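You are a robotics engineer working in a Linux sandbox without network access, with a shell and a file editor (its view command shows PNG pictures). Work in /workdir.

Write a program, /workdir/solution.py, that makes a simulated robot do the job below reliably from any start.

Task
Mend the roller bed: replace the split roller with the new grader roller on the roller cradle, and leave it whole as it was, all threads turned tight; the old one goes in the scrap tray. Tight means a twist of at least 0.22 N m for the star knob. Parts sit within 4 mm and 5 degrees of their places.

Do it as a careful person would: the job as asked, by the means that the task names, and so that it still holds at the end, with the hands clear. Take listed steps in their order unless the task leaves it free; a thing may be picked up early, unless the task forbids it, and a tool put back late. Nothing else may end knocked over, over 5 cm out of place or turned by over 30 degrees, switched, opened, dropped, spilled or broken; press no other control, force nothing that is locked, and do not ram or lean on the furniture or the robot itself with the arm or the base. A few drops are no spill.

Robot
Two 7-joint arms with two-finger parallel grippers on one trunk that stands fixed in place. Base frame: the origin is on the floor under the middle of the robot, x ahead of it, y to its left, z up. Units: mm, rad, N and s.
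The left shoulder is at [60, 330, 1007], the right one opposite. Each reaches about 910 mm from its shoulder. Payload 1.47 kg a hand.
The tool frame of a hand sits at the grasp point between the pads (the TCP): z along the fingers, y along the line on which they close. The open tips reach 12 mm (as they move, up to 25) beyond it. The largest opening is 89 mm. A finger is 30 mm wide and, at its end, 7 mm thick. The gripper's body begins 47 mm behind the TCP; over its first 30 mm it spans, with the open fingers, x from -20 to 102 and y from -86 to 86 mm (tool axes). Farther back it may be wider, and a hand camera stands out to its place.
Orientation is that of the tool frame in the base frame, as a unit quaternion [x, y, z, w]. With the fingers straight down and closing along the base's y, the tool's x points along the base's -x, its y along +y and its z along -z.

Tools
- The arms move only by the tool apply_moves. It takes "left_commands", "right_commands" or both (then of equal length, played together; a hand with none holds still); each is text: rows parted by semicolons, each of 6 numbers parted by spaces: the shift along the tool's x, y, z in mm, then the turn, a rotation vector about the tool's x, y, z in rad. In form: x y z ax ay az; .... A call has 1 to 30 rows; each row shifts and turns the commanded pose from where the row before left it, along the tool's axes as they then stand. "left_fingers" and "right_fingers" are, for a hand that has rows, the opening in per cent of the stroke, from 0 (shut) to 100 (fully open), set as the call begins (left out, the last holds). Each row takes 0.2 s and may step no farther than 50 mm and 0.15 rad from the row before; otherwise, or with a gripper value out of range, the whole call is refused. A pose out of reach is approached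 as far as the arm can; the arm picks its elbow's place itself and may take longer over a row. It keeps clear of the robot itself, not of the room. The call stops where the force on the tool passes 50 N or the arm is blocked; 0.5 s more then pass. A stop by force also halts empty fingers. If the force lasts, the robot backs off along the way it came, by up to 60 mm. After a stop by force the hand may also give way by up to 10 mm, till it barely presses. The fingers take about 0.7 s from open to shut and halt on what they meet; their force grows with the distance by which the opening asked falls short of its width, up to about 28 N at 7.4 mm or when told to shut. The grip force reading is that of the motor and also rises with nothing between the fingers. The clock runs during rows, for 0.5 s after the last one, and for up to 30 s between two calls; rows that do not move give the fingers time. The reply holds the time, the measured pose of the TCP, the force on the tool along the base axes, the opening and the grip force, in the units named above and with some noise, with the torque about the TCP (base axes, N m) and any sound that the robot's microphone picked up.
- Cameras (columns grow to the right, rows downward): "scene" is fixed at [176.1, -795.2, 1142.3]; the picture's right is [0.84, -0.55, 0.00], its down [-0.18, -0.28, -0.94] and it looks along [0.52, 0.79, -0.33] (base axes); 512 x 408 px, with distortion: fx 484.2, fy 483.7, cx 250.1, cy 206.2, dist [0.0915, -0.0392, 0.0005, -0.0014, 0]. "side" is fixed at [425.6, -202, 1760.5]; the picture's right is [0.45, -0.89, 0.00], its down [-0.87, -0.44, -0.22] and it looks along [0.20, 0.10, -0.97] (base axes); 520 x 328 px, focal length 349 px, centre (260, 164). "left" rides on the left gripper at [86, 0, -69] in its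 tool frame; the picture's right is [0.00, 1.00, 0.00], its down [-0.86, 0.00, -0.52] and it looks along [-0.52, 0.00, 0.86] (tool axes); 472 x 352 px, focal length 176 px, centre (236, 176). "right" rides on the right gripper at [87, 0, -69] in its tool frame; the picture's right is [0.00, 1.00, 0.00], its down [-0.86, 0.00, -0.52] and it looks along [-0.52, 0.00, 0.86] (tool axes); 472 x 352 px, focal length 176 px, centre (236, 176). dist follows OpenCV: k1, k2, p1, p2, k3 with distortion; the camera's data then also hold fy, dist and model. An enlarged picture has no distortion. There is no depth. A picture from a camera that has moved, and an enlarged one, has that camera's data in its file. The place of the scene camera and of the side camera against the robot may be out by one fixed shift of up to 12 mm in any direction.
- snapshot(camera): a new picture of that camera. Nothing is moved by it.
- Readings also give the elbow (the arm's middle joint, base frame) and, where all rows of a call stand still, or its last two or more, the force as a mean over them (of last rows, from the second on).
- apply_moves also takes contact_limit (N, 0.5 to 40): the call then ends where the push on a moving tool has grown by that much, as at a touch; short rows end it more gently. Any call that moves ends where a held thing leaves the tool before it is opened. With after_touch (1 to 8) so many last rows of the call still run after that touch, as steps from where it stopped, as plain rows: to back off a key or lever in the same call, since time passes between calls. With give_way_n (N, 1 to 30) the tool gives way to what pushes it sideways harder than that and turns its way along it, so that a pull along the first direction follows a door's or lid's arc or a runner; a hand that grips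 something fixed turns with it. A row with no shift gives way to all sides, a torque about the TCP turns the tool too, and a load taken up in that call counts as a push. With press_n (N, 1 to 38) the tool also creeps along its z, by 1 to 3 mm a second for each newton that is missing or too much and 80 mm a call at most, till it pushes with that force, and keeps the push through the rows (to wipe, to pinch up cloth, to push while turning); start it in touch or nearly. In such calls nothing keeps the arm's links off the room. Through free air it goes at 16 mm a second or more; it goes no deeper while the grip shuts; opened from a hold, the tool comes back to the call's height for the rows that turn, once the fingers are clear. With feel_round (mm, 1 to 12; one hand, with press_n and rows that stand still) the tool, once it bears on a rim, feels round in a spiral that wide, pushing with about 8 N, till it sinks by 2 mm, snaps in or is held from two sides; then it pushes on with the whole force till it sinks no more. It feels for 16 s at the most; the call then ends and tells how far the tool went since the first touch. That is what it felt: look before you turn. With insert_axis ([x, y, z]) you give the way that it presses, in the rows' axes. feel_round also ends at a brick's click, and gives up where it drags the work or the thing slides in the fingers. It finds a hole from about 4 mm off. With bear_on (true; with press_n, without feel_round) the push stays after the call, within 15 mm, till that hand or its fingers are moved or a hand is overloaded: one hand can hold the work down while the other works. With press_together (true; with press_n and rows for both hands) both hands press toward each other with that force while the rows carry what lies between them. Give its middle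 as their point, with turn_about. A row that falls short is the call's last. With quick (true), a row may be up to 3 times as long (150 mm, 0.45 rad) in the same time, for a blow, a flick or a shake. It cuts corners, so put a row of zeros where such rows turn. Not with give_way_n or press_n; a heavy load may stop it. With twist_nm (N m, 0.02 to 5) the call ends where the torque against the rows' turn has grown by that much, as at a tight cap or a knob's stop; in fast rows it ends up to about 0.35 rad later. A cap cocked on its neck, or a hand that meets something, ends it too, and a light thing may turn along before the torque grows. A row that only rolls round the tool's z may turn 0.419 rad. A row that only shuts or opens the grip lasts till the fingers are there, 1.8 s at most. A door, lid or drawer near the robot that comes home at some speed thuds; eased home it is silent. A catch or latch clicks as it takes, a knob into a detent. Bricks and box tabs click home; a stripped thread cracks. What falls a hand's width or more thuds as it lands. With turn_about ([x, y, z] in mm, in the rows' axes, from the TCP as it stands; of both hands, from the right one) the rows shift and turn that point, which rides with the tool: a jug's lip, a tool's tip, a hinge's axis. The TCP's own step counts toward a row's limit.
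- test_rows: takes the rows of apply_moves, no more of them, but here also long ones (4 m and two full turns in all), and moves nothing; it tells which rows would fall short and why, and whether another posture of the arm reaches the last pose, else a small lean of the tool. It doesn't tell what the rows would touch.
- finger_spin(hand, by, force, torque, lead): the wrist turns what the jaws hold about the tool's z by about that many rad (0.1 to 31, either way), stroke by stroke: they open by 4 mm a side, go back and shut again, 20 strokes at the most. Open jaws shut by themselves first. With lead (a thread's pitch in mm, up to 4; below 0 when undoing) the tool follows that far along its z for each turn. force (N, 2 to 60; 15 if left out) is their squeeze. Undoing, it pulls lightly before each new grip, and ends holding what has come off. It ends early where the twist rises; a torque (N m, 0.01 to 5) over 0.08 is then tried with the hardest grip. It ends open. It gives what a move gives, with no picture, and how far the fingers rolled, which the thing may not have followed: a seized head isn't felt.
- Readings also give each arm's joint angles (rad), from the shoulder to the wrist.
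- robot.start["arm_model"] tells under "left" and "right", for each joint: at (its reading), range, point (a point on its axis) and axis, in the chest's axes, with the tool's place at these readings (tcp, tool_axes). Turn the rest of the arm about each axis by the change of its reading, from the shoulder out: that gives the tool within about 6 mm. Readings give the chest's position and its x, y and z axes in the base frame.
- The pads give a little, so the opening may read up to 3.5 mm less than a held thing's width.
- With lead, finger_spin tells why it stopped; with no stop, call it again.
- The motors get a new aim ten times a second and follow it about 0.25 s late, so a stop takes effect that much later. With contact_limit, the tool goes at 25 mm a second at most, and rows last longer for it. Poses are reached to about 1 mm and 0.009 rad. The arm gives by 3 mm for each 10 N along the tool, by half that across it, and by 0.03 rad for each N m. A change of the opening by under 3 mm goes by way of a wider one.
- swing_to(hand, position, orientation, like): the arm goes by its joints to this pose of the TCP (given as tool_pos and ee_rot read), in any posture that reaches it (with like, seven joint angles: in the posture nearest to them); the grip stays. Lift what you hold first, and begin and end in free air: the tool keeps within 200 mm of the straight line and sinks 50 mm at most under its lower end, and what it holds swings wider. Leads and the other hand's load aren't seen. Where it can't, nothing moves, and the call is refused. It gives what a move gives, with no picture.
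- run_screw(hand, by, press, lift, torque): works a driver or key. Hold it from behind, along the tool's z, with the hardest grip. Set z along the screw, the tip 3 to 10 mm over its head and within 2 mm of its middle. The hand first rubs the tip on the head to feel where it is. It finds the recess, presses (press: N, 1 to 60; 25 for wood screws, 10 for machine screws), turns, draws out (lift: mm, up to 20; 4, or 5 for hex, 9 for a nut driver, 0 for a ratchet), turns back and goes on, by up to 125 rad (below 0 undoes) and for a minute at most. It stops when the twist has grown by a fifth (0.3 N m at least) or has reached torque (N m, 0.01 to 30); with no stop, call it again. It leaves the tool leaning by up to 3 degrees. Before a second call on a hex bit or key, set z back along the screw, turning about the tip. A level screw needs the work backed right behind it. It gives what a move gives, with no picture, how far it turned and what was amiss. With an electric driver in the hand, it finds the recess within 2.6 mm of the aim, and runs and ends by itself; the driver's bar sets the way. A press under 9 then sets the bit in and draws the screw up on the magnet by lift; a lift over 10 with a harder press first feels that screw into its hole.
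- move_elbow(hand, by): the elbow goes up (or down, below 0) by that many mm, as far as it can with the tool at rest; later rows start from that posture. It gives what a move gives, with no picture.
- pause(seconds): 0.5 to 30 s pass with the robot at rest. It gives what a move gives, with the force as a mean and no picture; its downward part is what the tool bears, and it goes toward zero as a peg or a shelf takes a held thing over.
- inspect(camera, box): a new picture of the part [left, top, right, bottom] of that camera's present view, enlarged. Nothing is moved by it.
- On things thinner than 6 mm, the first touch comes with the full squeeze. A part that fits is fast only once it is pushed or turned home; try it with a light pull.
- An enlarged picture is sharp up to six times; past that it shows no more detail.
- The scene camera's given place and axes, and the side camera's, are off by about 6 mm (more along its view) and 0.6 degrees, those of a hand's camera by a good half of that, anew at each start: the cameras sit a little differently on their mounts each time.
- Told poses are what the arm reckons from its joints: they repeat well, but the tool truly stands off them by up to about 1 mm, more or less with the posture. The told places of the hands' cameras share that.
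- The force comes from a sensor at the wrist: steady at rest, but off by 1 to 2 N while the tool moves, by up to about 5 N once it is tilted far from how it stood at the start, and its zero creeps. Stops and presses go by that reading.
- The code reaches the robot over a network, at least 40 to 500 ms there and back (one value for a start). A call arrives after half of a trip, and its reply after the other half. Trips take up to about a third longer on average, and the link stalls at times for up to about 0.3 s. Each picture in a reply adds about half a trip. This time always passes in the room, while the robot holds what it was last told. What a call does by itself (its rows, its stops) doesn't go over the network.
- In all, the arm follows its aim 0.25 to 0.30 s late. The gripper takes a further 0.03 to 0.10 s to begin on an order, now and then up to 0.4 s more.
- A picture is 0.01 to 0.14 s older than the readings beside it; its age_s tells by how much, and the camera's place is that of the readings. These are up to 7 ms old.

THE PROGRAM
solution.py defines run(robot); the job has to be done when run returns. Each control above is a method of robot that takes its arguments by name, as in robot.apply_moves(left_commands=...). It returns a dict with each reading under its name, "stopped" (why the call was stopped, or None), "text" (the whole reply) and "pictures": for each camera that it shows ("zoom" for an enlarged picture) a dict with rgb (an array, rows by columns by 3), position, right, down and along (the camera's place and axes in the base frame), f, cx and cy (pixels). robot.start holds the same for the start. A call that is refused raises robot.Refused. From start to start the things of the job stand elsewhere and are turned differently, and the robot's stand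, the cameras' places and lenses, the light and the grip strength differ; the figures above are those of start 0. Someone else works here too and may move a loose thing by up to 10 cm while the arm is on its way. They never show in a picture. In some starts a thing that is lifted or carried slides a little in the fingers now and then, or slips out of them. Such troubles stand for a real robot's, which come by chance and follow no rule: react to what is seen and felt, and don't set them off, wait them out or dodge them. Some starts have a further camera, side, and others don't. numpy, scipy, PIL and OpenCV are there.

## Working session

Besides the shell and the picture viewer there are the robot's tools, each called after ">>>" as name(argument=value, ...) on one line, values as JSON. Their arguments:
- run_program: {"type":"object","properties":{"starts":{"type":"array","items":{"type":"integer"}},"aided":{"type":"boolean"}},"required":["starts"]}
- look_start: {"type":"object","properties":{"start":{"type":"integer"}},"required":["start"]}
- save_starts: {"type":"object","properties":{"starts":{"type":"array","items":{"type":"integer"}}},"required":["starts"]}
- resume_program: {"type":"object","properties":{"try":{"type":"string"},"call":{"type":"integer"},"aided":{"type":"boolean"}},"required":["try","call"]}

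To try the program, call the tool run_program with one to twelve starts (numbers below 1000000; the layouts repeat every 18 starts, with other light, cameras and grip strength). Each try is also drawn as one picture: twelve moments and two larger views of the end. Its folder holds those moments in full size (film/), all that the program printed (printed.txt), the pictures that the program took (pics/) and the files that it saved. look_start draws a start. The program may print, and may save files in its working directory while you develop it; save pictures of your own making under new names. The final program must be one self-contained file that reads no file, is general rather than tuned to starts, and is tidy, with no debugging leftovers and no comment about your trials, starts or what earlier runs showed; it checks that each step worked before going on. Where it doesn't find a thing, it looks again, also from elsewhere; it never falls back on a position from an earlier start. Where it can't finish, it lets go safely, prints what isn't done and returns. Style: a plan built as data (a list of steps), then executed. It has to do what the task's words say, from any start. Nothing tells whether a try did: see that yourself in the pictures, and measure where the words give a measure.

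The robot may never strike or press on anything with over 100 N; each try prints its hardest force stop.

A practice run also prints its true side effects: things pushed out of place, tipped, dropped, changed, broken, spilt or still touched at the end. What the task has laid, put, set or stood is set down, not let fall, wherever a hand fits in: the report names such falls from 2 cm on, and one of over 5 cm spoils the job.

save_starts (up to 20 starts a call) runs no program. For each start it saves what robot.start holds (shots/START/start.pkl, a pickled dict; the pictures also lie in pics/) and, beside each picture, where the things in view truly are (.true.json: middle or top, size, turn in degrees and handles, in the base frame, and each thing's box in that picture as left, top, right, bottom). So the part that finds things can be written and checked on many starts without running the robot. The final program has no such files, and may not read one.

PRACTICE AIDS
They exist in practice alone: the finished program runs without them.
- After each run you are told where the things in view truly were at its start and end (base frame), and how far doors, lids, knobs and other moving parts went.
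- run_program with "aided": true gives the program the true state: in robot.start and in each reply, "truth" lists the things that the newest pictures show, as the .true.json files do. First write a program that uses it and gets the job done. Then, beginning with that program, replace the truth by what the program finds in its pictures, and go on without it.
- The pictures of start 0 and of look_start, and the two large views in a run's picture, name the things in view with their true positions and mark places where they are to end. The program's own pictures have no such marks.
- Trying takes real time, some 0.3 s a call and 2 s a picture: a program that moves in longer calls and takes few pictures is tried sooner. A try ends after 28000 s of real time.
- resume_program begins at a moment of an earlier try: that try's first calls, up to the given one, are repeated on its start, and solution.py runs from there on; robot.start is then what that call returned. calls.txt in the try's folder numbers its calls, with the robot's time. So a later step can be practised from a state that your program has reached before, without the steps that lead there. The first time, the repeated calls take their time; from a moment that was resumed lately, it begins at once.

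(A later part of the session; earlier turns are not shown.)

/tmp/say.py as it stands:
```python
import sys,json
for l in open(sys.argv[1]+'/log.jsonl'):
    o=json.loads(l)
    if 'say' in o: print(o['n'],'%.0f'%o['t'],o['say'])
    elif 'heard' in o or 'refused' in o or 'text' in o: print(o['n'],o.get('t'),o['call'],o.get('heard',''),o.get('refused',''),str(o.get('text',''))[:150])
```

```bash
cd /workdir; cat src/job.py
```

```text
# ---------------------------------------------------------------- handling

class Worker:
    """Moves the arms and the parts; one arm works at a time while the other rests."""

    def __init__(self, robot):
        self.robot = robot
        self.arms = [Arm(robot, 'left'), Arm(robot, 'right')]
        self.bench = Bench()
        self.eyes = Eyes(robot, self.bench)
        self.arm = None         # the arm at work
        self.held = None        # the part in its hand
        self.grip = None        # the tool's pose in that part's frame
        self.width = 0.0        # of that part, where it is held

    # ---- the hand on its way

    def use(self, arm):
        if self.arm not in (None, arm):
            self.rise()
            self.arm.swing(self.arm.rest)
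        self.arm = arm

    def rise(self, height=200):
        """Lift the empty hand straight up, to a height above the table."""
        arm, z = self.arm, self.bench.level + height
        if arm.pose[2, 3] < z:
            arm.follow([arm.within_reach(pose) for pose in arm.line(at_height(arm.pose, z), 30)])

    def check_hold(self):
        part = self.held
        if part is not None:
            part.pose = self.arm.pose @ inverse(self.grip)
            if self.arm.opening < self.width - 6:
                self.held = None
                self.arm.follow(opening=self.width, wait=2)
                raise Setback(f'the {part.name} slipped out of the fingers')

    def route(self, goal, points, step):
        """Poses from over the hand to over the goal that keep these points of the tool clear of things.

        A held part is carried low and away from the table's edge, so that a fall does little harm."""
        arm, bench, margin = self.arm, self.bench, 25 if self.held is None else 12
        path, heights = [arm.pose] + arm.line(goal, step), []
        if self.held is not None:
            path = [bench.inward((pose @ inverse(self.grip))[:3, 3], self.held.half[0] + 40,
                                 min(distance(pose, path[0]), distance(pose, goal))) @ pose for pose in path]
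        for pose in path:
            for z in min(arm.pose[2, 3], goal[2, 3]) + np.arange(0, 200, 3):
                swept = apply(arm.within_reach(at_height(pose, z)), points)
                if min(swept[:, 2].min() - bench.level, bench.clearance(swept, [self.held])) > margin:
                    break
            heights.append(z)
        heights[0], heights[-1] = max(heights[0], arm.pose[2, 3]), max(heights[-1], goal[2, 3])
        apart = np.abs(np.subtract.outer(range(len(path)), range(len(path))))
        heights = np.max(heights - step * np.maximum(apart - 1, 0), axis=1)
        return [arm.within_reach(at_height(pose, z)) for pose, z in zip(path, heights)]

    def travel(self, goal, opening=None):
        """Go up, across and down to a pose, as low as the things on the way allow."""
        arm, part = self.arm, self.held
        points = hand_points(max(arm.opening, opening or 0))
        if part is not None:
            points = np.vstack([points, apply(inverse(self.grip), box_points(part.half))])
        elif abs(arm.joints[2]) > 0.7 or abs(arm.joints[4]) > 2:
            self.rise()
            arm.swing(arm.within_reach(at_height(goal, max(arm.pose[2, 3], goal[2, 3]))))
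        way = self.route(goal, points, 30 if part is None else 15)
        for leg, fingers in (way[:1], None), (way[1:], opening), ([goal], None):
            if arm.off(leg[-1]) > 2:
                stopped = arm.follow(arm.line(leg[0], 20) + leg[1:], fingers)
                self.check_hold()
                if stopped:
                    arm.nudge(z=20, contact_limit=15)
                    raise Setback(f'the {arm.side} hand met something on its way')
        if opening is not None and abs(arm.opening - opening) > 2:
            arm.follow(opening=opening)

    def align(self, goal):
        """Go a short way through free air, to just this pose."""
        arrived = self.arm.settle(goal)
        self.check_hold()
        if not arrived:
            self.arm.nudge(z=10, contact_limit=15)
            raise Setback(f'the {self.arm.side} hand did not get where it should')

    def lower(self, tool, force, beyond=3.0):
        """Go straight down to a pose, or to a touch; gives the height left above the pose."""
        arm = self.arm
        arm.nudge(z=tool[2, 3] - beyond - arm.pose[2, 3], step=2.5, contact_limit=force)
        self.check_hold()
        return arm.pose[2, 3] - tool[2, 3]

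    def lift(self, height):
        """Draw the held part straight up, easing off whenever it catches."""
        arm = self.arm
        top = arm.pose[2, 3] + height
        for _ in range(5):
            stopped = arm.nudge(z=top - arm.pose[2, 3], step=4, contact_limit=16)
            self.check_hold()
            if not stopped:
                return
            arm.nudge(*(0.12 * arm.force[:2]))
        name = self.held.name
        self.release()
        raise Setback(f'the {name} sticks')

    def release(self):
        part, self.held = self.held, None
        self.arm.follow(opening=part.gap + 2, wait=1)
        self.arm.nudge(z=part.lift, step=8)

    # ---- looking

    def look_down(self, arm, x, y, height, yaw=0.0, lean=30 * DEG):
        """Bring an empty hand's camera over a point of the table."""
        self.use(arm)
        pose = shift(x, y, self.bench.level + height) @ attitude(yaw, lean)
        for _ in range(3):
            pose = arm.within_reach(pose)
        self.travel(pose, opening=STROKE)
        return self.eyes.look(arm)

    def nearer_arm(self, y):
        return min(self.arms, key=lambda arm: abs(y - arm.shoulder[1]) - 250 * (arm is self.arm))

    def locate(self, part, pose):
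        """Look from three sides at a place where a part seems to be, and at what it may have pushed there.

        Gives how well the part shows, its pose, and the loose neighbours that are not where they were."""
        (x, y), views = pose[:2, 3], []
        arm = self.nearer_arm(y)
        for ahead, aside in ((-50, -150), (-170, 0), (-50, 150)):
            views.append(self.look_down(arm, x + ahead, y + arm.sign * aside, 160))
            if isinstance(part, Knob):
                views[-1] = self.eyes.enlarge(arm, views[-1], pose, 2)
        near = [other for other in self.bench.parts.values() if other is not part and other.pose is not None
                and not other.seated and distance(other.pose, pose) < other.half[0] + part.half[0] + 60]
        missing = [other for other in near if not self.eyes.confirm(views, other)]
        return *self.eyes.find(views, part), missing

    def search(self, part):
        """Look for a part where it was last, then over the whole table, until it is plainly seen.

        Gives the loose neighbours that are not where they were."""
        places = [(self.bench.bed @ shift(0, v))[:2, 3] for v in (0, -330, 330, -160, 160, -500, 500)]
        if part.pose is not None:
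            places = [part.pose[:2, 3]] + sorted(places, key=lambda place: abs(place[1] - part.pose[1, 3]))
        fits = []
        for x, y in places:
            share, pose = self.eyes.find([self.look_down(self.nearer_arm(y), x - 80, y, 210)], part)
            if share > 0.15 and all(distance(pose, seen) > 15 for _, seen, _ in fits):
                fits.append(self.locate(part, pose))
                if fits[-1][0] > 0.52:
                    break
        if best(fits)[0] < part.faintest:
            raise NotDone(f'the {part.name} is nowhere to be seen')
        _, pose, missing = best(fits)
        self.bench.note(part, pose)
        return missing

    def check(self, part):
        """Look at a part that was just put down; tells whether it lies as it should."""
        self.rise(self.arm.pose[2, 3] + 45 - self.bench.level)
        return not part.astray and self.eyes.confirm([self.eyes.look(self.arm)], part)

    # ---- taking and putting

    def seize(self, part, pose, grip, width):
        """Go in from above, along the open fingers' faces, and shut them on a part."""
        arm, tool = self.arm, pose @ grip
        above = shift(*28 * (np.array([0, 0, 1]) - tool[2, 1] * tool[:3, 1])) @ tool
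        self.bench.failed.append((arm, tool))
        self.align(above)
        arm.move(tool, step=2.5, contact_limit=6)
        if distance(arm.pose, tool) < 3.5:
            arm.follow(opening=0, wait=1)
            if -5 < arm.opening - width < 5 + 3 * part.astray:
                self.held, self.grip, self.width = part, grip, width
                self.bench.failed.clear()
                return
            arm.follow(opening=width + 12, wait=1)
        arm.move(above, step=10)
        raise Setback(f'the fingers did not get round the {part.name}')

    def take(self, part, goal, just_seen):
        """Grip a part in a way that suits its goal and lift it clear; tells whether there is such a way."""
        bench = self.bench
        ways = [] if part.astray else bench.ways(self.arms, part, part.pose, *([] if goal is None else [goal]))
        if not ways:
            return False
        _, arm, grip = min(ways, key=lambda way: way[0] - 10 * (way[1] is self.arm))
        self.use(arm)
        planned = bench.stance(arm, part, grip, part.pose)[1]
        self.travel(arm.within_reach(shift(z=70) @ planned @ grip), opening=part.gap + 4 * (not part.seated))
        view = self.eyes.look(arm)
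        if part.seated:
            self.eyes.register(arm, view, None)
        elif not self.eyes.confirm([view], part) and not just_seen:
            raise Setback(f'the {part.name} is not where it was')
        pose = bench.stance(arm, part, grip, part.pose)[1]
        if pose is None:
            return False
        self.seize(part, pose, grip, part.width)
        if part.seated and isinstance(part, Knob):
            self.unscrew(part)
        part.seated = False
        self.lift(part.lift)
        return True

    def rescue(self, part, goal):
        """Pick up a part that lies badly, and lay it on the table, upright or nearer to that."""
        bench = self.bench
        ends = part.ends if bench.height(part, part.pose) < 3 else ()
        for offsets, margin, least in (part.offsets, 9, 1), (ends, 9, 1), (part.offsets, 4, 1), (part.offsets, 4, -3):
            way = bench.rescue(self.arms, part, goal, offsets, margin, least)
            if way is not None:
                break
        else:
            raise NotDone(f'no hand can get at the {part.name}')
        arm, pose, grip, width = way
        on_its_side = isinstance(part, Bar) and abs(pose[:3, 1] @ part.pose[:3, 1]) < 0.5
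        SPY.say('rescue', arm.side, angles(pose @ grip) / DEG, 'grip', angles(grip) / DEG, grip[:3, 3], on_its_side, offsets is ends, margin, least)
        self.use(arm)
        self.travel(arm.within_reach(shift(z=50) @ pose @ grip), opening=width + margin)
        self.seize(part, pose, grip, width)
        part.seated = False
        if offsets is ends:
            return self.slide_out()
        self.lift(part.lift)
        if on_its_side:
            self.hand_over()
        self.park()

    def slide_out(self):
        """Draw a bar that is held by its end away from its neighbour, without lifting it."""
        arm, part = self.arm, self.held
        slide = self.bench.way_out(part)
        SPY.say('slide', slide)
        arm.move(arm.within_reach(shift(*slide) @ arm.pose), step=4, contact_limit=12)
        self.check_hold()
        self.release()

    def hand_over(self):
        """Pass a bar that is held by its top and bottom to the other hand, which takes it by its sides."""
        giver, bar = self.arm, self.held
        taker = next(arm for arm in self.arms if arm is not giver)
        pose = shift(self.bench.bed[0, 3] - 60, 0, self.bench.level + 125) @ turn(x=-giver.sign * math.pi / 4)
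        self.travel(pose @ self.grip)
        held_at = apply(self.grip, (0, 0, TIP))[0]
        grip = shift(held_at + (55 if held_at < 10 else -55)) @ bar.grip(0)
        tool = bar.pose @ turn(x=giver.sign * math.pi / 2) @ grip
        taker.move(tool @ shift(z=-40), opening=bar.gap + 8)
        taker.move(tool, step=2.5, contact_limit=6)
        taker.follow(opening=0, wait=1)
        free = taker
        if taker.off(tool) < 6 and abs(taker.opening - bar.width) < 3:
            self.arm, self.grip, free = taker, grip, giver
        free.follow(opening=bar.gap + 8, wait=1)
        free.move(free.pose @ shift(z=-60), step=10)
        free.move(free.rest)
        self.check_hold()
        if free is taker:
            raise Setback(f'the {taker.side} hand did not get hold of the {bar.name}')

    def hover(self, goal):
        """Bring the held part just over its goal and see how it hangs; gives the tool's pose for the goal."""
        arm, part, bench = self.arm, self.held, self.bench
        pose = bench.stance(arm, part, self.grip, goal)[1]
        if pose is None:
            raise Setback(f'this grip cannot take the {part.name} there')
        self.travel(arm.within_reach(shift(z=part.lift + 8) @ pose @ self.grip))
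        for _ in range(3):
            view, before = self.eyes.look(arm), self.grip
            self.check_hold()
            self.grip = self.eyes.grip_on(arm, view, part, before)
            self.check_hold()
            if part.in_seat(goal):
                self.eyes.register(arm, view, part)
            self.align(shift(z=part.lift) @ pose @ self.grip)
            if separation(inverse(before), inverse(self.grip)) < 4:
                break
        return pose @ self.grip

    def set_down(self, goal):
        """Put the held part on the table or into the tray."""
        part = self.held
        if self.lower(self.hover(goal), 4, beyond=6) > 13:
            self.bench.blocked.append(goal)
            self.lift(part.lift)
            raise Setback(f'something is in the way of the {part.name}')
        self.release()
        self.bench.note(part, part.pose)

    def park(self):
        """Put the held part on a free spot of the table."""
        part, bench, spot = self.held, self.bench, self.held.spot
        if (spot is None or bench.stance(self.arm, part, self.grip, spot)[1] is None
                or bench.clearance(apply(spot, box_points(part.half)), [part]) < 10):
            spot = bench.free_spot(self.arm, part, self.grip)
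            if part.upright(spot):
                part.spot = spot
        self.set_down(spot)

    def insert(self):
        """Lower the held bar or roller into its seat; if it catches, look again and try a little aside."""
        arm, part = self.arm, self.held
        for along, across in ((0, 0), (0, 0), (1.5, 0), (-1.5, 0), (0, 1.5), (0, -1.5)):
            tool = self.hover(part.seat @ shift(along, across))
            left = self.lower(tool, 6)
            if left > 1.5:
                arm.nudge(*(0.12 * arm.force[:2]))
                left = self.lower(tool, 12)
            SPY.say('insert', part.name, along, across, 'left', left, arm.force)
            if left < 3.5:
                self.release()
                self.bench.note(part, part.seat)
                return
            self.lift(part.lift - left)
        raise Setback(f'the {part.name} does not go into its seat')

    # ---- the knobs

    def regrip(self, knob, yaw, rise):
        """Let go of a knob on its stud, turn the hand back to yaw and grip again."""
        arm, centre = self.arm, knob.seat[:3, 3]
        tool = shift(*centre) @ shift(z=rise) @ turn(z=yaw) @ self.grip
        back = wrap(yaw - arm.bearing(tool)) - wrap(angles(arm.pose)[0] - arm.bearing(tool))
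        arm.swivel(centre, back, step=0.41, opening=knob.gap, wait=1, quick=True)
        if abs(arm.joints[2]) > 1.0:
            arm.note(self.robot.move_elbow(hand=arm.side, by=80))
        if arm.off(tool) > 1:
            arm.move(tool)
        arm.follow(opening=0)
        if abs(arm.opening - knob.width) > 3.5:
            self.release()
            raise Setback(f'the {knob.name} is no longer between the fingers')

    def comes_off(self):
        """Pull lightly at the held knob; it is put back down unless it follows."""
        arm = self.arm
        height = arm.pose[2, 3]
        arm.nudge(z=7, step=2)
        self.check_hold()
        SPY.say('pull', arm.pose[2, 3] - height, arm.force)
        if arm.pose[2, 3] - height > 3:
            return True
        arm.nudge(z=-7)
        return False

    def unscrew(self, knob):
        arm, centre = self.arm, knob.seat[:3, 3]
        half = self.bench.stroke(arm, knob, self.grip)
        per_stroke, rise = PITCH * half / math.pi, knob.pose[2, 3] - centre[2]
        while rise < 2 * THREAD:
            arm.swivel(centre, 2 * half, per_stroke, 0.3, quick=True)
            rise += per_stroke
            if rise > THREAD - 1 and self.comes_off():
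                return
            self.regrip(knob, arm.bearing(knob.seat) - half, min(rise, THREAD))
        self.release()
        raise NotDone(f'the {knob.name} does not come off')

    def screw_on(self):
        """Start the held knob on its stud, run it down and turn it tight."""
        arm, knob = self.arm, self.held
        centre, half = knob.seat[:3, 3], self.bench.stroke(arm, knob, self.grip)
        left = self.lower(self.hover(shift(z=THREAD) @ knob.seat), 4)
        SPY.say('on stud', left, arm.force)
        if left > 3:
            self.lift(knob.lift)
            raise Setback(f'the {knob.name} missed its stud')
        per_stroke = PITCH * half / math.pi
        arm.swivel(centre, -2 * half, -per_stroke - 1)
        if self.comes_off():
            self.lift(knob.lift)
            raise Setback(f'the {knob.name} did not take the thread')
        self.grip = knob.grip(min(knob.leans, key=lambda lean: abs(lean * DEG - angles(arm.pose)[1])) * DEG)
        first, rise = arm.bearing(knob.seat) + half, THREAD - per_stroke
        while True:
            self.regrip(knob, first, max(rise, 0))
            last = rise < per_stroke + 1
            stopped = arm.swivel(centre, -2 * half, -min(per_stroke, max(rise, 0)),
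                                 0.14 if last else 0.3, quick=not last, twist_nm=0.3)
            rise -= per_stroke
            SPY.say('stroke', rise, bool(stopped), arm.force, arm.moment)
            if stopped and rise < 1.5 or rise < -4:
                break
        self.tighten(knob, first)

    def tighten(self, knob, yaw):
        """Turn the knob on until the pads slip, then feel that it holds against a good twist."""
        arm, centre = self.arm, knob.seat[:3, 3]
        for stroke in range(6):
            self.regrip(knob, yaw, 0)
            arm.swivel(centre, -55 * DEG, step=0.06, twist_nm=1.0)
            if stroke > 0:
                self.regrip(knob, yaw, 0)
                knob.tight = bool(arm.swivel(centre, -25 * DEG, step=0.04, twist_nm=0.33))
                SPY.say('tight', knob.tight, arm.moment)
                if knob.tight:
                    break
        self.release()
        self.bench.note(knob, knob.seat)
        if not knob.tight:
            raise Setback(f'the {knob.name} does not come tight')

    # ---- a whole move

    def bring(self, part, goal, finish, arrived):
        """Take a part and finish with it at its goal; after a setback, find it and begin again."""
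        known = True
        for _ in range(16):
            try:
                just_seen = not known
                if not known:
                    if self.held is not None:
                        self.park()
                    for other in self.search(part):
                        with suppress(NotDone):
                            self.search(other)
                if arrived():
                    return
                if self.take(part, goal(), just_seen):
                    finish()
                else:
                    self.rescue(part, goal())
                known = part.tight or self.check(part)
            except Setback as setback:
                print(f'Setback: {setback}.')
                SPY.say('SETBACK', setback)
                known = False
        raise NotDone(f'the {part.name} could not be brought to its place')

    def withdraw(self):
        """Put down what is still in the hand, and take the hand away."""
        try:
            if self.held is not None:
                self.park()
        except (Setback, NotDone, self.robot.Refused):
            if self.held is not None:
                self.arm.nudge(z=self.bench.level - self.arm.pose[2, 3], step=5, contact_limit=5)
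                self.release()
        self.use(None)


# ---------------------------------------------------------------- the steps

def survey(worker):
    """Find the bed and the loose things, true up the hand cameras and choose where parts will lie."""
    bench, eyes = worker.bench, worker.eyes
    for x, y, z in ((520, 240, 1060), (480, 400, 1120), (600, 200, 1140)):
        views = []
        for arm in worker.arms:
            arm.swing(shift(x, arm.sign * y, z) @ attitude(0, 30 * DEG))
            views.append(eyes.look(arm))
        if eyes.find_bed(views):
            break
    else:
        raise NotDone('the roller bed is nowhere to be seen')
    eyes.find_table(views)
    worker.arms[1].swing(worker.arms[1].rest)
    for aside in (70, 45):
        for arm in worker.arms:
            for yaw, lean, height in ((-aside, 30, 170), (0, 0, 190), (aside, 30, 170)):
                x, y = bench.bed[:2, 3] - 50 * np.array([math.cos(yaw * DEG), math.sin(yaw * DEG)])
                views.append(worker.look_down(arm, x, y, height, yaw * DEG, lean * DEG))
        if eyes.calibrate(views):
            break
    else:
        raise NotDone('the views of the roller bed do not agree')
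    eyes.find_table(views[:2])
    bench.furnish()
    SPY.say('bed', bench.bed[:3, 3], heading(bench.bed) / DEG, bench.slot)
    for name in ('new roller', 'scrap tray'):
        part = bench.parts[name]
        part.pose = eyes.find(views[:2], part)[1]
        worker.search(part)
    eyes.find_cradle(views, bench.parts['new roller'])
    for name in ('far bar', 'near knob', 'near bar', 'far knob'):
        bench.reserve(worker.arms, bench.parts[name])


def lay_aside(worker, name):
    part = worker.bench.parts[name]
    worker.bring(part, lambda: part.spot, worker.park, lambda: not part.astray and distance(part.pose, part.spot) < 12)


def scrap(worker, name):
    bench, part, tray = worker.bench, worker.bench.parts[name], worker.bench.parts['scrap tray']

    def place():
        return tray.pose @ shift(z=TRAY_FLOOR - tray.half[2] + part.half[2])

    def finish():
        for _ in range(4):
            pose, before = bench.stance(worker.arm, part, worker.grip, place())[1], tray.pose
            if pose is None:
                break
            worker.travel(worker.arm.within_reach(shift(z=62) @ pose @ worker.grip))
            share, seen = worker.eyes.find([worker.eyes.look(worker.arm)], tray, part)
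            worker.check_hold()
            if share < 0.45:
                worker.park()
                worker.search(tray)
                break
            bench.note(tray, seen)
            if distance(before, tray.pose) < 10:
                return worker.set_down(place())
        raise Setback('the scrap tray is not where it was')

    def arrived():
        return bench.in_tray(part.pose) and part.pose[2, 3] - bench.level < part.half[2] + 9

    worker.bring(part, place, finish, arrived)


def fit(worker, name):
    part = worker.bench.parts[name]
    worker.bring(part, lambda: part.seat, worker.insert, lambda: part.seated)


def fasten(worker, name):
    knob = worker.bench.parts[name]
    worker.bring(knob, lambda: knob.seat, worker.screw_on, lambda: knob.tight)


PLAN = [
    ('find the bed, the new roller and the scrap tray', survey),
    ('unscrew the near star knob', lay_aside, 'near knob'),
    ('unscrew the far star knob', lay_aside, 'far knob'),
    ('lift off the near keeper bar', lay_aside, 'near bar'),
    ('lift off the far keeper bar', lay_aside, 'far bar'),
    ('put the split roller in the scrap tray', scrap, 'split roller'),
    ('put the new roller in the bed', fit, 'new roller'),
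    ('put the far keeper bar back', fit, 'far bar'),
    ('put the near keeper bar back', fit, 'near bar'),
    ('screw the far star knob on tight', fasten, 'far knob'),
    ('screw the near star knob on tight', fasten, 'near knob'),
]


def run(robot):
    worker = Worker(robot)
    for number, (title, step, *names) in enumerate(PLAN):
        try:
            SPY.say('STEP', title)
            step(worker, *names)
        except (NotDone, Setback, robot.Refused) as reason:
            print(f'Stopped: {reason}. Not done: ' + '; '.join(entry[0] for entry in PLAN[number:]))
            break
    else:
        print('The roller bed is mended.')
    worker.withdraw()
```

```bash
cd /workdir; cat /tmp/calls.py; cat src/dev.py; python3 /tmp/say.py runs/024_start43 | tail -120
```

```text
import sys,json,numpy as np
from scipy.spatial.transform import Rotation as R
a,b=int(sys.argv[2]),int(sys.argv[3])
for l in open(sys.argv[1]+'/log.jsonl'):
    o=json.loads(l)
    if not a<=o['n']<=b: continue
    if 'say' in o: print('   #',o['say'][:200]);continue
    if 'tool_pos' not in o: print(o['n'],o['call'],o.get('refused',''));continue
    y,r,p=R.from_matrix(R.from_quat(o['ee_rot']).as_matrix()@np.diag([1,-1,-1])).as_euler('ZXY',degrees=True)
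    ar={k.split('_')[-1]:(round(v,1) if isinstance(v,float) else v) for k,v in o['args'].items() if k not in('position','orientation','like','hand','camera','box')}
    print(o['n'],'%.0f'%o['t'],o['side'][0],o['call'][:5],str(ar).replace("'",'').replace('commands: ','')[1:-1],o['tool_pos'],'%.0f/%.0f/%.0f'%(y,-p,r),'F',o['force'],'op',o['opening'],'q',np.round(o['joint angles'][:7],1).tolist(),o.get('stopped','')[:70],o.get('heard',''),str(o.get('text',''))[:90])


# ---- development only
import json as _json, time as _time
class Spy:
    def __init__(s, robot):
        s._r=robot; s.start=robot.start; s.Refused=robot.Refused; s._f=open('log.jsonl','w'); s._n=0; s.truth=robot.start.get('truth',[]); s.clock=0; s.tag=''
    def say(s,*a):
        s._f.write(_json.dumps({'say':' '.join(str(np.round(x,2).tolist()) if isinstance(x,(np.ndarray,float)) else str(x) for x in a),'n':s._n,'t':s.clock})+'\n'); s._f.flush()
    def __getattr__(s,name):
        f=getattr(s._r,name)
        def call(**k):
            a={x:(len(v.split(';')) if x.endswith('commands') else v) for x,v in k.items()}
            try: r=f(**k)
            except s.Refused as e:
                s._f.write(_json.dumps({'n':s._n,'call':name,'args':a,'refused':str(e)},default=str)+'\n'); raise
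            s._n+=1; s.clock=r.get('clock',s.clock)
            side=k.get('hand') or ('left' if 'left_commands' in k else 'right' if 'right_commands' in k else k.get('camera') if k.get('camera') in('left','right') else None)
            o={'n':s._n,'call':name,'args':a,'t':s.clock,'side':side}
            for sd in ([side] if side else ['left','right']):
                for key in ('tool_pos','ee_rot','force','moment','opening','finger_force','joint angles'):
                    if f'{sd}_{key}' in r: o[key if side else sd+key]=r[f'{sd}_{key}']
            if r.get('stopped'): o['stopped']=r['stopped']
            if r.get('heard'): o['heard']=r['heard']
            ex=[l for l in r.get('text','').split('\n') if 'reach' in l or 'rolled' in l]
            if ex: o['text']=ex
            if r.get('pictures') and 'truth' in r: s.truth=o['truth']=r['truth']
            s._f.write(_json.dumps(o,default=lambda v:np.asarray(v).tolist())+'\n'); s._f.flush()
            return r
        return call
_run=run
def run(robot):
    global SPY
    SPY=Spy(robot); _run(SPY)
111 265 confirm near knob 0.73 [656.01, 353.63, 752.05] -24.05
111 265 STEP unscrew the far star knob
114 270 register 0.78 [0.1, -0.02, -0.8] [0.7, -0.98, 0.0]
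179 409 pull 0.0 [6.5, -3.9, -7.7]
185 420 pull 0.0 [11.1, -3.1, -8.4]
191 432 pull 7.3 [-0.4, 0.5, -0.1]
197 441 in hand far knob 0.54 [-0.36, 0.0, -2.94] 1.24
204 452 confirm far knob 0.76 [838.18, 342.33, 752.1] -8.65
204 452 STEP lift off the near keeper bar
208 459 register 0.77 [-0.25, 0.91, -0.98] [0.8, -1.0, 0.0]
217 479 in hand near bar 0.74 [0.06, 0.0, 0.69] 0.47
224 492 confirm near bar 0.84 [708.05, -90.97, 750.23] -0.12
224 492 STEP lift off the far keeper bar
227 497 register 0.79 [-0.3, -0.54, -0.7] [0.55, -0.1, 0.0]
236 516 in hand far bar 0.67 [0.53, 0.0, -1.87] 0.25
243 528 confirm far bar 0.84 [798.9, -42.75, 750.18] 0.02
243 528 STEP put the split roller in the scrap tray
248 541 register 0.81 [0.06, 0.74, -0.43] [0.0, 0.0, 0.0]
256 562 find scrap tray 1 0.68 [722.1, -189.88, 759.93] [0.0, 0.0, 1.0] -0.06
260 566 in hand split roller 0.71 [-0.41, 0.0, 0.51] -1.66
268 579 confirm split roller 0.71 [722.62, -196.72, 768.75] 0.3
268 579 STEP put the new roller in the bed
273 588 confirm new roller 0.77 [684.16, 428.77, 784.62] 178.87
285 612 in hand new roller 0.49 [0.04, 0.0, 0.47] -0.16
285 612 register 0.6 [0.08, -0.05, -0.52] [0.25, -0.63, 0.0]
287 617 insert new roller 0 0 left 0.34 [-0.7, 0.0, -0.8]
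292 623 confirm new roller 0.75 [721.56, 118.96, 785.49] 0.24
292 623 STEP put the far keeper bar back
296 629 confirm far bar 0.78 [799.12, -42.5, 750.19] 0.02
304 647 in hand far bar -0.0 [-0.02, 0.0, -16.58] -0.02
304 647 register 0.83 [-0.5, -0.19, -0.49] [0.33, -0.69, 0.0]
308 654 insert far bar 0 0 left 29.05 [-0.7, 0.0, -0.8]
312 658 in hand far bar -0.0 [0.0, 0.0, -8.47] -0.05
312 658 register 0.81 [-0.08, 0.14, -0.36] [-0.17, -0.87, 0.0]
316 666 insert far bar 0 0 left 28.85 [-1.1, 0.5, -0.7]
320 670 in hand far bar -0.0 [0.01, 0.0, -16.39] -0.03
320 670 register 0.82 [-0.04, -0.09, -0.63] [-0.25, -0.73, 0.0]
324 677 insert far bar 1.5 0 left 28.95 [-0.3, 0.2, -0.7]
329 682 in hand far bar -0.0 [0.05, 0.0, -8.52] -0.01
329 682 register 0.82 [0.02, 0.1, -0.49] [-0.29, -0.82, 0.0]
333 690 insert far bar -1.5 0 left 29.15 [-1.0, 0.1, -1.1]
337 694 in hand far bar -0.0 [-0.04, 0.0, -16.55] -0.02
337 694 register 0.83 [0.04, 0.01, -0.7] [-0.27, -0.72, 0.0]
341 701 insert far bar 0 1.5 left 29.05 [-0.9, 0.0, -0.7]
346 706 in hand far bar -0.0 [0.07, 0.0, -17.18] 0.02
346 706 register 0.82 [-0.16, 0.12, -0.58] [-0.23, -0.71, 0.0]
350 714 insert far bar 0 -1.5 left 29.4 [-1.0, 0.3, -1.3]
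351 715 SETBACK the far bar does not go into its seat
356 723 in hand far bar 0.12 [0.01, 0.0, -3.32] -0.11
364 738 find far bar 1 0.41 [831.44, -42.39, 755.53] [0.02, 0.0, 1.0] 0.06
373 756 confirm split roller 0.49 [722.37, -197.46, 769.18] -0.13
373 756 confirm scrap tray 0.73 [720.58, -190.77, 760.84] -0.21
373 756 confirm near bar 0.82 [707.61, -90.87, 750.03] -0.01
373 756 find far bar 3 0.82 [717.05, -42.32, 749.97] [0.0, 0.02, 1.0] 0.12
379 773 find split roller 1 0.8 [723.22, -195.96, 766.41] [-0.01, 0.0, 1.0] -0.15
388 791 confirm scrap tray 0.76 [721.0, -189.62, 760.55] -0.08
388 791 confirm near bar 0.83 [707.75, -90.23, 749.92] 0.07
388 791 confirm far bar 0.81 [717.31, -41.37, 749.85] 0.04
388 791 find split roller 3 0.69 [722.64, -196.63, 768.56] [0.0, 0.0, 1.0] 0.03
394 810 confirm far bar 0.81 [717.02, -42.11, 750.21] 0.06
403 830 in hand far bar 0.74 [0.97, 0.0, 0.7] 0.93
403 830 register 0.81 [0.14, -0.26, -0.58] [-0.39, -0.59, 0.0]
407 839 insert far bar 0 0 left 5.19 [-4.3, 1.4, 7.7]
411 844 in hand far bar 0.76 [0.19, 0.0, 0.66] -0.15
411 844 register 0.81 [-0.03, 0.05, -0.6] [-0.25, -0.85, 0.0]
415 853 insert far bar 0 0 left 8.95 [0.3, -0.4, 0.1]
419 858 in hand far bar 0.75 [-0.33, 0.0, -0.81] 0.35
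419 858 register 0.81 [-0.08, -0.29, -0.72] [-0.27, -0.8, 0.0]
423 867 insert far bar 1.5 0 left 8.04 [-0.8, -1.6, -0.3]
427 872 in hand far bar 0.75 [0.1, 0.0, 0.66] 0.66
427 872 register 0.79 [0.18, 0.46, -0.7] [-0.35, -1.09, 0.0]
431 881 insert far bar -1.5 0 left 5.5 [0.4, 0.9, -2.9]
436 888 in hand far bar 0.75 [0.21, 0.0, 0.65] 0.34
436 888 register 0.81 [-0.05, -0.2, -0.78] [-0.17, -0.63, 0.0]
440 896 insert far bar 0 1.5 left 2.19 [1.2, -0.5, 4.2]
445 904 confirm far bar 0.55 [798.22, 150.54, 800.12] 89.75
445 904 STEP put the near keeper bar back
451 914 confirm near bar 0.85 [707.73, -91.29, 750.54] -0.09
458 931 in hand near bar 0.69 [1.28, 0.0, 0.88] 0.49
458 931 register 0.8 [0.48, 0.04, -1.19] [-0.22, -0.83, 0.0]
460 937 insert near bar 0 0 left -0.2 [0.1, -1.5, 2.1]
465 944 confirm near bar 0.61 [642.73, 150.67, 800.22] 89.86
465 944 STEP screw the far star knob on tight
471 952 confirm far knob 0.78 [837.48, 342.86, 752.21] -8.43
480 970 in hand far knob 0.63 [0.28, 0.0, -1.34] -0.31
480 970 register 0.75 [-0.49, 0.58, -1.28] [0.26, -0.79, 0.0]
482 975 on stud -1.16 [-0.6, 0.0, 0.7]
484 981 pull 0.0 [-2.5, 1.1, -13.2]
489 991 stroke 6.67 False [-3.3, 2.1, 0.3] [0.18, -0.02, 0.06]
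493 999 stroke 6.25 False [-2.1, 1.3, -0.2] [0.17, -0.23, 0.01]
496 1006 stroke 5.83 False [-7.5, 2.5, 1.5] [0.21, -0.16, 0.03]
500 1015 stroke 5.42 False [-6.7, 0.9, 1.2] [0.2, -0.14, 0.05]
504 1023 stroke 5.0 False [-4.4, 2.0, 0.8] [0.14, -0.08, 0.07]
508 1031 stroke 4.58 False [-5.4, 1.5, 0.8] [0.08, -0.01, 0.07]
512 1040 stroke 4.17 False [-3.0, -0.8, 0.3] [0.13, -0.13, 0.03]
515 1046 stroke 3.75 False [-6.2, 1.0, 0.9] [0.13, -0.13, 0.04]
519 1054 stroke 3.33 False [-6.3, 1.7, 0.3] [0.12, -0.13, 0.06]
523 1063 stroke 2.92 False [-5.1, 0.1, 0.3] [0.12, -0.14, 0.06]
527 1072 stroke 2.5 False [-3.2, 2.2, -0.1] [0.16, -0.05, 0.05]
531 1080 stroke 2.08 False [-4.8, 1.3, 0.9] [0.21, -0.09, 0.04]
535 1088 stroke 1.67 False [-0.6, 1.2, -0.5] [0.03, -0.06, 0.07]
538 1094 stroke 1.25 False [-4.6, 0.7, 0.0] [0.12, -0.13, 0.08]
542 1104 stroke 0.83 False [-7.4, 3.2, 0.8] [0.18, -0.1, 0.04]
546 1114 stroke 0.42 False [-4.3, 2.1, -0.4] [0.05, -0.03, 0.09]
550 1122 stroke -0.0 True [-1.2, 0.4, -0.4] [-0.04, -0.28, -0.39]
562 1151 tight True [0.13, -0.09, -0.22]
564 1154 STEP screw the near star knob on tight
568 1160 confirm near knob 0.74 [655.14, 354.99, 752.09] -23.83
579 1180 in hand near knob 0.57 [-1.09, 0.0, -0.42] 0.09
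579 1180 register 0.81 [0.3, 0.15, -1.22] [-0.23, -0.21, 0.0]
581 1185 on stud -1.05 [-0.4, -0.1, 0.5]
584 1196 pull 0.0 [4.7, -0.4, -6.4]
589 1208 stroke 5.56 False [1.0, 2.3, 2.5] [-0.06, -0.12, 0.03]
593 1219 stroke 4.58 False [-1.8, 3.0, 3.1] [-0.32, -0.43, -0.02]
597 1230 stroke 3.61 False [-0.8, 0.3, 2.8] [0.02, -0.09, 0.0]
601 1242 stroke 2.64 False [1.7, 2.4, 0.4] [0.06, -0.11, 0.01]
605 1253 stroke 1.67 False [-0.9, 0.3, 2.6] [-0.01, -0.1, 0.0]
610 1268 stroke 0.69 False [1.9, 1.8, 0.3] [0.3, -0.01, 0.03]
614 1280 stroke -0.28 True [-1.9, -0.8, 0.6] [-0.02, -0.17, -0.31]
625 1308 tight True [0.24, -0.39, -0.5]
```

```bash
cd /workdir; python3 /tmp/calls.py runs/024_start43 292 312; python3 /tmp/calls.py runs/024_start43 350 364; python3 /tmp/calls.py runs/024_start43 394 445; ls runs/024_start43/pics | head -80; cat /tmp/pick.py
```

```text
292 snapshot 
   # confirm new roller 0.75 [721.56, 118.96, 785.49] 0.24
   # STEP put the far keeper bar back
293 626 l apply fingers: 29.8, 8 [795.2, -42.1, 847.0] 0/40/0 F [-0.4, 0.1, -0.5] op 26.4 q [0.7, 1.1, -0.3, 1.0, -0.2, 0.5, 0.8]   
294 628 l apply 2 [795.0, -42.2, 841.7] -0/40/0 F [-0.4, 0.3, -0.7] op 26.4 q [0.7, 1.1, -0.3, 1.0, -0.2, 0.5, 0.8]   
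295 pause 
296 snapshot 
   # confirm far bar 0.78 [799.12, -42.5, 750.19] 0.02
297 632 l apply limit: 10, 10 [795.8, -41.4, 799.5] -0/40/0 F [-0.6, 0.2, -0.3] op 26.4 q [0.7, 1.2, -0.3, 0.9, -0.2, 0.4, 0.8]   
298 636 l apply limit: 6, 13 [794.8, -41.4, 772.3] -0/40/0 F [-0.1, 0.3, -0.2] op 26.4 q [0.7, 1.3, -0.3, 0.9, -0.2, 0.4, 0.9]   
299 637 l apply fingers: 0.0, 2 [794.8, -41.6, 772.8] -0/40/0 F [-0.6, 0.5, 0.1] op 16.1 q [0.7, 1.3, -0.3, 0.9, -0.2, 0.4, 0.9]   
300 640 l apply limit: 16, 10 [794.6, -41.1, 807.5] -0/40/-0 F [-0.4, 0.3, -2.7] op 16.1 q [0.7, 1.2, -0.3, 1.0, -0.2, 0.4, 0.8]   
301 642 l apply 2 [794.6, -41.0, 819.3] -0/40/-0 F [-0.3, 0.0, -2.3] op 16.1 q [0.7, 1.2, -0.3, 1.0, -0.2, 0.5, 0.8]   
302 646 l apply 16 [795.1, 153.7, 864.5] -90/40/5 F [-0.1, 0.0, -3.0] op 16.1 q [-0.2, 1.3, 1.0, 0.6, -0.3, 1.2, -1.5]   
303 pause 
304 snapshot 
   # in hand far bar -0.0 [-0.02, 0.0, -16.58] -0.02
   # register 0.83 [-0.5, -0.19, -0.49] [0.33, -0.69, 0.0]
305 649 l apply limit: 10, 3 [795.9, 153.8, 856.8] -90/40/5 F [-0.9, -0.1, -3.3] op 16.1 q [-0.2, 1.3, 1.0, 0.7, -0.3, 1.2, -1.5]   
306 651 l apply limit: 6, 17 [796.7, 154.0, 850.5] -90/40/5 F [-0.9, -0.3, -1.0] op 16.1 q [-0.2, 1.4, 1.0, 0.6, -0.3, 1.2, -1.5] stopped in row 7 (left hand): the force on the tool changed by as much  
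307 652 l apply 2 [795.9, 154.4, 850.5] -90/40/5 F [-0.4, 0.1, -1.3] op 16.1 q [-0.2, 1.4, 1.0, 0.7, -0.3, 1.2, -1.5]   
308 654 l apply limit: 12, 14 [795.9, 154.5, 850.5] -90/40/5 F [-0.7, 0.0, -0.8] op 16.1 q [-0.2, 1.4, 1.0, 0.7, -0.3, 1.2, -1.5] stopped in row 6 (left hand): the force on the tool changed by as much  
   # insert far bar 0 0 left 29.05 [-0.7, 0.0, -0.8]
309 656 l apply limit: 16, 3 [795.8, 153.9, 855.7] -90/40/5 F [-0.4, 0.3, -3.0] op 16.1 q [-0.2, 1.3, 1.0, 0.7, -0.3, 1.2, -1.5]   
310 657 l apply 2 [796.7, 154.8, 865.4] -90/40/5 F [-0.4, 0.5, -3.2] op 16.1 q [-0.2, 1.3, 1.0, 0.6, -0.3, 1.2, -1.5]   
311 pause 
312 snapshot 
   # in hand far bar -0.0 [0.0, 0.0, -8.47] -0.05
   # register 0.81 [-0.08, 0.14, -0.36] [-0.17, -0.87, 0.0]
350 714 l apply limit: 12, 14 [797.5, 154.7, 850.8] -90/40/6 F [-1.0, 0.3, -1.3] op 16.1 q [-0.2, 1.3, 0.9, 0.6, -0.2, 1.2, -1.5] stopped in row 6 (left hand): the force on the tool changed by as much  
   # insert far bar 0 -1.5 left 29.4 [-1.0, 0.3, -1.3]
351 715 l apply limit: 16, 3 [797.1, 154.1, 855.4] -90/40/6 F [-0.7, 0.0, -3.0] op 16.1 q [-0.2, 1.3, 0.9, 0.7, -0.2, 1.2, -1.5]   
   # SETBACK the far bar does not go into its seat
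352 716 l apply 2 [796.7, 153.8, 865.6] -90/40/6 F [-0.9, -0.2, -3.0] op 16.1 q [-0.2, 1.3, 0.9, 0.6, -0.2, 1.2, -1.5]   
353 721 l apply 15 [796.4, -41.4, 817.9] -0/40/0 F [-0.7, -0.1, -2.5] op 16.1 q [0.7, 1.2, -0.4, 1.0, -0.1, 0.5, 0.8]   
354 722 l apply 2 [795.7, -41.7, 814.7] 0/40/-0 F [-0.5, -0.1, -2.4] op 16.1 q [0.7, 1.2, -0.4, 1.0, -0.1, 0.5, 0.8]   
355 pause 
356 snapshot 
   # in hand far bar 0.12 [0.01, 0.0, -3.32] -0.11
357 725 l apply limit: 10, 3 [795.4, -41.1, 806.6] -0/40/-0 F [-0.6, -0.1, -2.7] op 16.1 q [0.7, 1.2, -0.4, 1.0, -0.1, 0.4, 0.8]   
358 730 l apply limit: 4, 18 [794.6, -41.7, 775.2] -0/40/-0 F [-0.4, -0.3, -1.2] op 16.1 q [0.7, 1.3, -0.4, 0.9, -0.1, 0.4, 0.8] stopped in row 16 (left hand): the force on the tool changed by as muc  
359 731 l apply fingers: 27.6, 2 [794.7, -41.7, 775.2] -0/40/-0 F [-0.7, -0.1, -0.1] op 24.5 q [0.7, 1.3, -0.4, 0.9, -0.1, 0.4, 0.8]   
360 733 l apply 6 [794.0, -41.3, 810.2] -0/40/-0 F [-0.6, 0.0, -0.2] op 24.5 q [0.7, 1.2, -0.4, 1.0, -0.1, 0.4, 0.8]   
361 735 l apply 3 [793.8, -41.1, 846.7] 0/40/-0 F [-0.7, 0.1, -0.2] op 24.5 q [0.7, 1.1, -0.4, 1.0, -0.1, 0.5, 0.7]   
362 737 l apply fingers: 100.0, 7 [717.9, -42.0, 949.3] 0/30/0 F [-0.6, -0.3, -0.4] op 88.3 q [0.8, 0.8, -0.3, 1.2, -0.1, 0.7, 0.7]   
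363 pause 
364 snapshot 
   # find far bar 1 0.41 [831.44, -42.39, 755.53] [0.02, 0.0, 1.0] 0.06
394 snapshot 
   # confirm far bar 0.81 [717.02, -42.11, 750.21] 0.06
395 813 l apply limit: 10, 10 [719.4, -40.7, 799.5] 0/30/-0 F [-0.6, -0.2, 0.0] op 26.4 q [0.6, 0.9, -0.1, 1.3, -0.4, 0.5, 0.9]   
396 814 l apply limit: 10, 2 [719.0, -41.7, 799.6] -0/30/0 F [-0.9, -0.1, -0.3] op 26.4 q [0.6, 0.9, -0.1, 1.3, -0.4, 0.5, 0.9]   
397 818 l apply limit: 6, 13 [717.8, -41.7, 772.3] 0/30/0 F [0.0, -0.1, -0.4] op 26.4 q [0.6, 1.0, -0.1, 1.3, -0.4, 0.5, 0.9]   
398 820 l apply fingers: 0.0, 2 [718.0, -41.5, 772.3] 0/30/0 F [0.0, -0.2, -0.3] op 16.1 q [0.6, 1.0, -0.1, 1.3, -0.4, 0.5, 0.9]   
399 822 l apply limit: 16, 10 [718.2, -41.7, 807.0] 0/30/0 F [-0.5, -0.1, -2.1] op 16.1 q [0.6, 0.9, -0.1, 1.3, -0.4, 0.5, 0.9]   
400 824 l apply 2 [717.7, -42.0, 822.1] 0/30/0 F [-0.4, -0.4, -2.0] op 16.1 q [0.6, 0.9, -0.1, 1.3, -0.4, 0.5, 0.9]   
401 828 l apply 17 [795.3, 150.0, 864.5] -90/30/6 F [-0.3, -0.3, -3.0] op 16.1 q [-0.2, 1.3, 0.8, 0.7, -0.3, 1.2, -1.4]   
402 pause 
403 snapshot 
   # in hand far bar 0.74 [0.97, 0.0, 0.7] 0.93
   # register 0.81 [0.14, -0.26, -0.58] [-0.39, -0.59, 0.0]
404 832 l apply limit: 10, 3 [795.5, 150.1, 856.2] -90/31/6 F [-0.6, -0.1, -2.7] op 16.1 q [-0.2, 1.3, 0.8, 0.7, -0.3, 1.2, -1.4]   
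405 836 l apply limit: 6, 17 [796.1, 150.7, 829.0] -90/31/6 F [1.5, -0.5, -2.0] op 16.1 q [-0.2, 1.3, 0.8, 0.7, -0.3, 1.1, -1.4] stopped in row 15 (left hand): the force on the tool changed by as muc  
406 837 l apply 2 [796.1, 150.6, 829.0] -90/31/6 F [2.3, 0.2, -3.2] op 16.1 q [-0.2, 1.3, 0.8, 0.7, -0.3, 1.1, -1.4]   
407 839 l apply limit: 12, 6 [796.1, 150.1, 826.1] -89/31/6 F [-4.3, 1.4, 7.7] op 16.1 q [-0.2, 1.3, 0.8, 0.7, -0.3, 1.1, -1.5]   
   # insert far bar 0 0 left 5.19 [-4.3, 1.4, 7.7]
408 842 l apply limit: 16, 9 [795.8, 150.0, 848.1] -90/31/6 F [-0.7, -0.1, -3.2] op 16.1 q [-0.2, 1.3, 0.8, 0.7, -0.3, 1.1, -1.4]   
409 843 l apply 2 [795.8, 150.0, 862.5] -90/31/6 F [-0.7, 0.0, -2.7] op 16.1 q [-0.2, 1.2, 0.8, 0.7, -0.2, 1.2, -1.4]   
410 pause 
411 snapshot 
   # in hand far bar 0.76 [0.19, 0.0, 0.66] -0.15
   # register 0.81 [-0.03, 0.05, -0.6] [-0.25, -0.85, 0.0]
412 846 l apply limit: 10, 3 [795.6, 151.2, 855.4] -90/31/6 F [-0.8, -0.1, -2.9] op 16.1 q [-0.2, 1.3, 0.8, 0.7, -0.2, 1.2, -1.4]   
413 850 l apply limit: 6, 17 [796.0, 151.1, 829.7] -90/31/6 F [4.2, -2.6, -2.5] op 16.1 q [-0.2, 1.3, 0.8, 0.7, -0.3, 1.1, -1.5] stopped in row 14 (left hand): the force on the tool changed by as muc  
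414 851 l apply 2 [796.0, 151.1, 829.8] -90/31/6 F [4.0, -1.7, -2.2] op 16.1 q [-0.2, 1.3, 0.8, 0.7, -0.3, 1.1, -1.5]   
415 853 l apply limit: 12, 7 [796.2, 151.1, 829.2] -90/31/6 F [0.3, -0.4, 0.1] op 16.1 q [-0.2, 1.3, 0.8, 0.7, -0.2, 1.1, -1.5] stopped in row 6 (left hand): the force on the tool changed by as much  
   # insert far bar 0 0 left 8.95 [0.3, -0.4, 0.1]
416 855 l apply limit: 16, 8 [795.3, 150.8, 855.0] -90/31/6 F [-0.6, -0.3, -3.0] op 16.1 q [-0.2, 1.3, 0.8, 0.7, -0.2, 1.2, -1.4]   
417 857 l apply 2 [795.2, 150.7, 863.1] -90/31/6 F [-0.7, -0.3, -2.7] op 16.1 q [-0.2, 1.2, 0.8, 0.7, -0.2, 1.2, -1.4]   
418 pause 
419 snapshot 
   # in hand far bar 0.75 [-0.33, 0.0, -0.81] 0.35
   # register 0.81 [-0.08, -0.29, -0.72] [-0.27, -0.8, 0.0]
420 860 l apply limit: 10, 3 [796.1, 151.8, 856.4] -90/31/6 F [-0.7, -0.5, -2.9] op 16.1 q [-0.2, 1.3, 0.8, 0.7, -0.2, 1.2, -1.4]   
421 864 l apply limit: 6, 17 [796.2, 151.0, 829.2] -90/31/6 F [-1.2, -1.3, -0.9] op 16.1 q [-0.2, 1.3, 0.8, 0.7, -0.2, 1.1, -1.5] stopped in row 15 (left hand): the force on the tool changed by as muc  
422 865 l apply 2 [796.2, 151.0, 829.2] -90/31/6 F [-2.3, -2.2, -0.5] op 16.1 q [-0.2, 1.3, 0.8, 0.7, -0.2, 1.1, -1.5]   
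423 867 l apply limit: 12, 6 [796.2, 151.0, 829.1] -90/31/6 F [-0.8, -1.6, -0.3] op 16.1 q [-0.2, 1.3, 0.8, 0.7, -0.2, 1.1, -1.5] stopped in row 6 (left hand): the force on the tool changed by as much  
   # insert far bar 1.5 0 left 8.04 [-0.8, -1.6, -0.3]
424 869 l apply limit: 16, 8 [796.9, 151.3, 856.1] -90/31/6 F [-0.8, -0.1, -2.6] op 16.1 q [-0.1, 1.3, 0.8, 0.6, -0.2, 1.2, -1.5]   
425 871 l apply 2 [796.5, 151.0, 863.5] -90/31/6 F [-0.7, 0.0, -2.6] op 16.1 q [-0.1, 1.3, 0.8, 0.6, -0.2, 1.2, -1.4]   
426 pause 
427 snapshot 
   # in hand far bar 0.75 [0.1, 0.0, 0.66] 0.66
   # register 0.79 [0.18, 0.46, -0.7] [-0.35, -1.09, 0.0]
428 874 l apply limit: 10, 3 [795.8, 149.7, 855.8] -90/32/6 F [-0.7, 0.0, -2.5] op 16.1 q [-0.2, 1.3, 0.8, 0.7, -0.2, 1.2, -1.5]   
429 878 l apply limit: 6, 17 [796.4, 150.2, 827.2] -90/32/6 F [0.5, 0.4, -2.8] op 16.1 q [-0.2, 1.3, 0.8, 0.7, -0.2, 1.1, -1.5] stopped in row 15 (left hand): the force on the tool changed by as muc  
430 879 l apply 2 [796.4, 150.1, 827.3] -90/32/6 F [0.1, 0.8, -3.7] op 16.1 q [-0.2, 1.3, 0.8, 0.7, -0.2, 1.1, -1.5]   
431 881 l apply limit: 12, 5 [796.2, 150.4, 825.9] -90/32/6 F [0.4, 0.9, -2.9] op 16.1 q [-0.2, 1.3, 0.8, 0.7, -0.2, 1.1, -1.5] stopped in row 5 (left hand): the force on the tool changed by as much  
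   # insert far bar -1.5 0 left 5.5 [0.4, 0.9, -2.9]
432 884 l apply limit: 16, 9 [796.6, 150.0, 856.3] -90/32/6 F [-0.7, 0.1, -2.7] op 16.1 q [-0.2, 1.3, 0.8, 0.7, -0.2, 1.2, -1.5]   
433 885 l apply 2 [796.6, 150.0, 863.2] -90/32/6 F [-0.8, -0.4, -2.5] op 16.1 q [-0.2, 1.3, 0.8, 0.7, -0.2, 1.2, -1.5]   
434 886 l apply 2 [795.0, 150.8, 864.3] -90/32/5 F [-0.7, -0.1, -2.5] op 16.1 q [-0.1, 1.3, 0.8, 0.6, -0.2, 1.2, -1.4]   
435 pause 
436 snapshot 
   # in hand far bar 0.75 [0.21, 0.0, 0.65] 0.34
   # register 0.81 [-0.05, -0.2, -0.78] [-0.17, -0.63, 0.0]
437 890 l apply limit: 10, 3 [794.8, 150.7, 854.8] -90/32/5 F [-0.6, 0.0, -2.6] op 16.1 q [-0.1, 1.3, 0.8, 0.6, -0.2, 1.2, -1.5]   
438 894 l apply limit: 6, 17 [796.5, 151.4, 824.5] -90/32/5 F [6.0, -2.0, -3.0] op 16.1 q [-0.2, 1.3, 0.8, 0.7, -0.2, 1.1, -1.5] stopped in row 15 (left hand): the force on the tool changed by as muc  
439 895 l apply 2 [796.6, 151.4, 824.5] -90/32/5 F [4.5, -1.0, -2.0] op 16.1 q [-0.1, 1.3, 0.8, 0.6, -0.2, 1.2, -1.5]   
440 896 l apply limit: 12, 5 [796.6, 151.1, 822.0] -90/32/5 F [1.2, -0.5, 4.2] op 16.1 q [-0.1, 1.3, 0.8, 0.6, -0.2, 1.1, -1.5]   
   # insert far bar 0 1.5 left 2.19 [1.2, -0.5, 4.2]
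441 899 l apply fingers: 27.6, 2 [796.5, 151.1, 822.0] -90/32/5 F [-0.5, -0.3, -0.5] op 24.8 q [-0.1, 1.3, 0.8, 0.6, -0.2, 1.1, -1.5]   
442 901 l apply 6 [795.0, 150.8, 851.6] -90/32/5 F [-0.6, -0.5, -0.5] op 24.8 q [-0.2, 1.3, 0.8, 0.6, -0.2, 1.2, -1.5]   
443 902 l apply 3 [793.5, 152.3, 896.5] -90/32/5 F [-0.6, 0.0, -0.6] op 24.8 q [-0.1, 1.2, 0.8, 0.6, -0.2, 1.3, -1.4]   
444 pause 
445 snapshot 
   # confirm far bar 0.55 [798.22, 150.54, 800.12] 89.75
   # STEP put the near keeper bar back
000_left.json
000_left.png
000_right.json
000_right.png
000_scene.json
000_scene.png
000_side.json
000_side.png
004_left.json
004_left.png
008_right.json
008_right.png
013_left.json
013_left.png
017_left.json
017_left.png
021_left.json
021_left.png
029_right.json
029_right.png
033_right.json
033_right.png
037_right.json
037_right.png
044_left.json
044_left.png
048_left.json
048_left.png
052_left.json
052_left.png
055_left.json
055_left.png
063_right.json
063_right.png
067_right.json
067_right.png
070_right.json
070_right.png
074_right.json
074_right.png
081_left.json
081_left.png
131_left.json
131_left.png
132_zoom.json
132_zoom.png
139_left.json
139_left.png
143_left.json
143_left.png
234_left.json
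234_left.png
235_zoom.json
235_zoom.png
242_left.json
242_left.png
246_left.json
246_left.png
256_left.json
256_left.png
264_left.json
264_left.png
267_left.json
267_left.png
277_left.json
277_left.png
284_left.json
284_left.png
290_right.json
290_right.png
298_right.json
298_right.png
302_right.json
302_right.png
311_right.json
311_right.png
316_left.json
316_left.png
329_left.json
329_left.png
import sys;sys.path.insert(0,'/workdir')
from data import *
out=[]
for a in sys.argv[1:]:
    r,ns=a.split(':');S={s['n']:s for s in shots('/workdir/runs/'+r)}
    for n in ns.split(','):
        k=min(S,key=lambda k:abs(k-int(n)));out.append(S[k]['file'])
print(' '.join(out))
```

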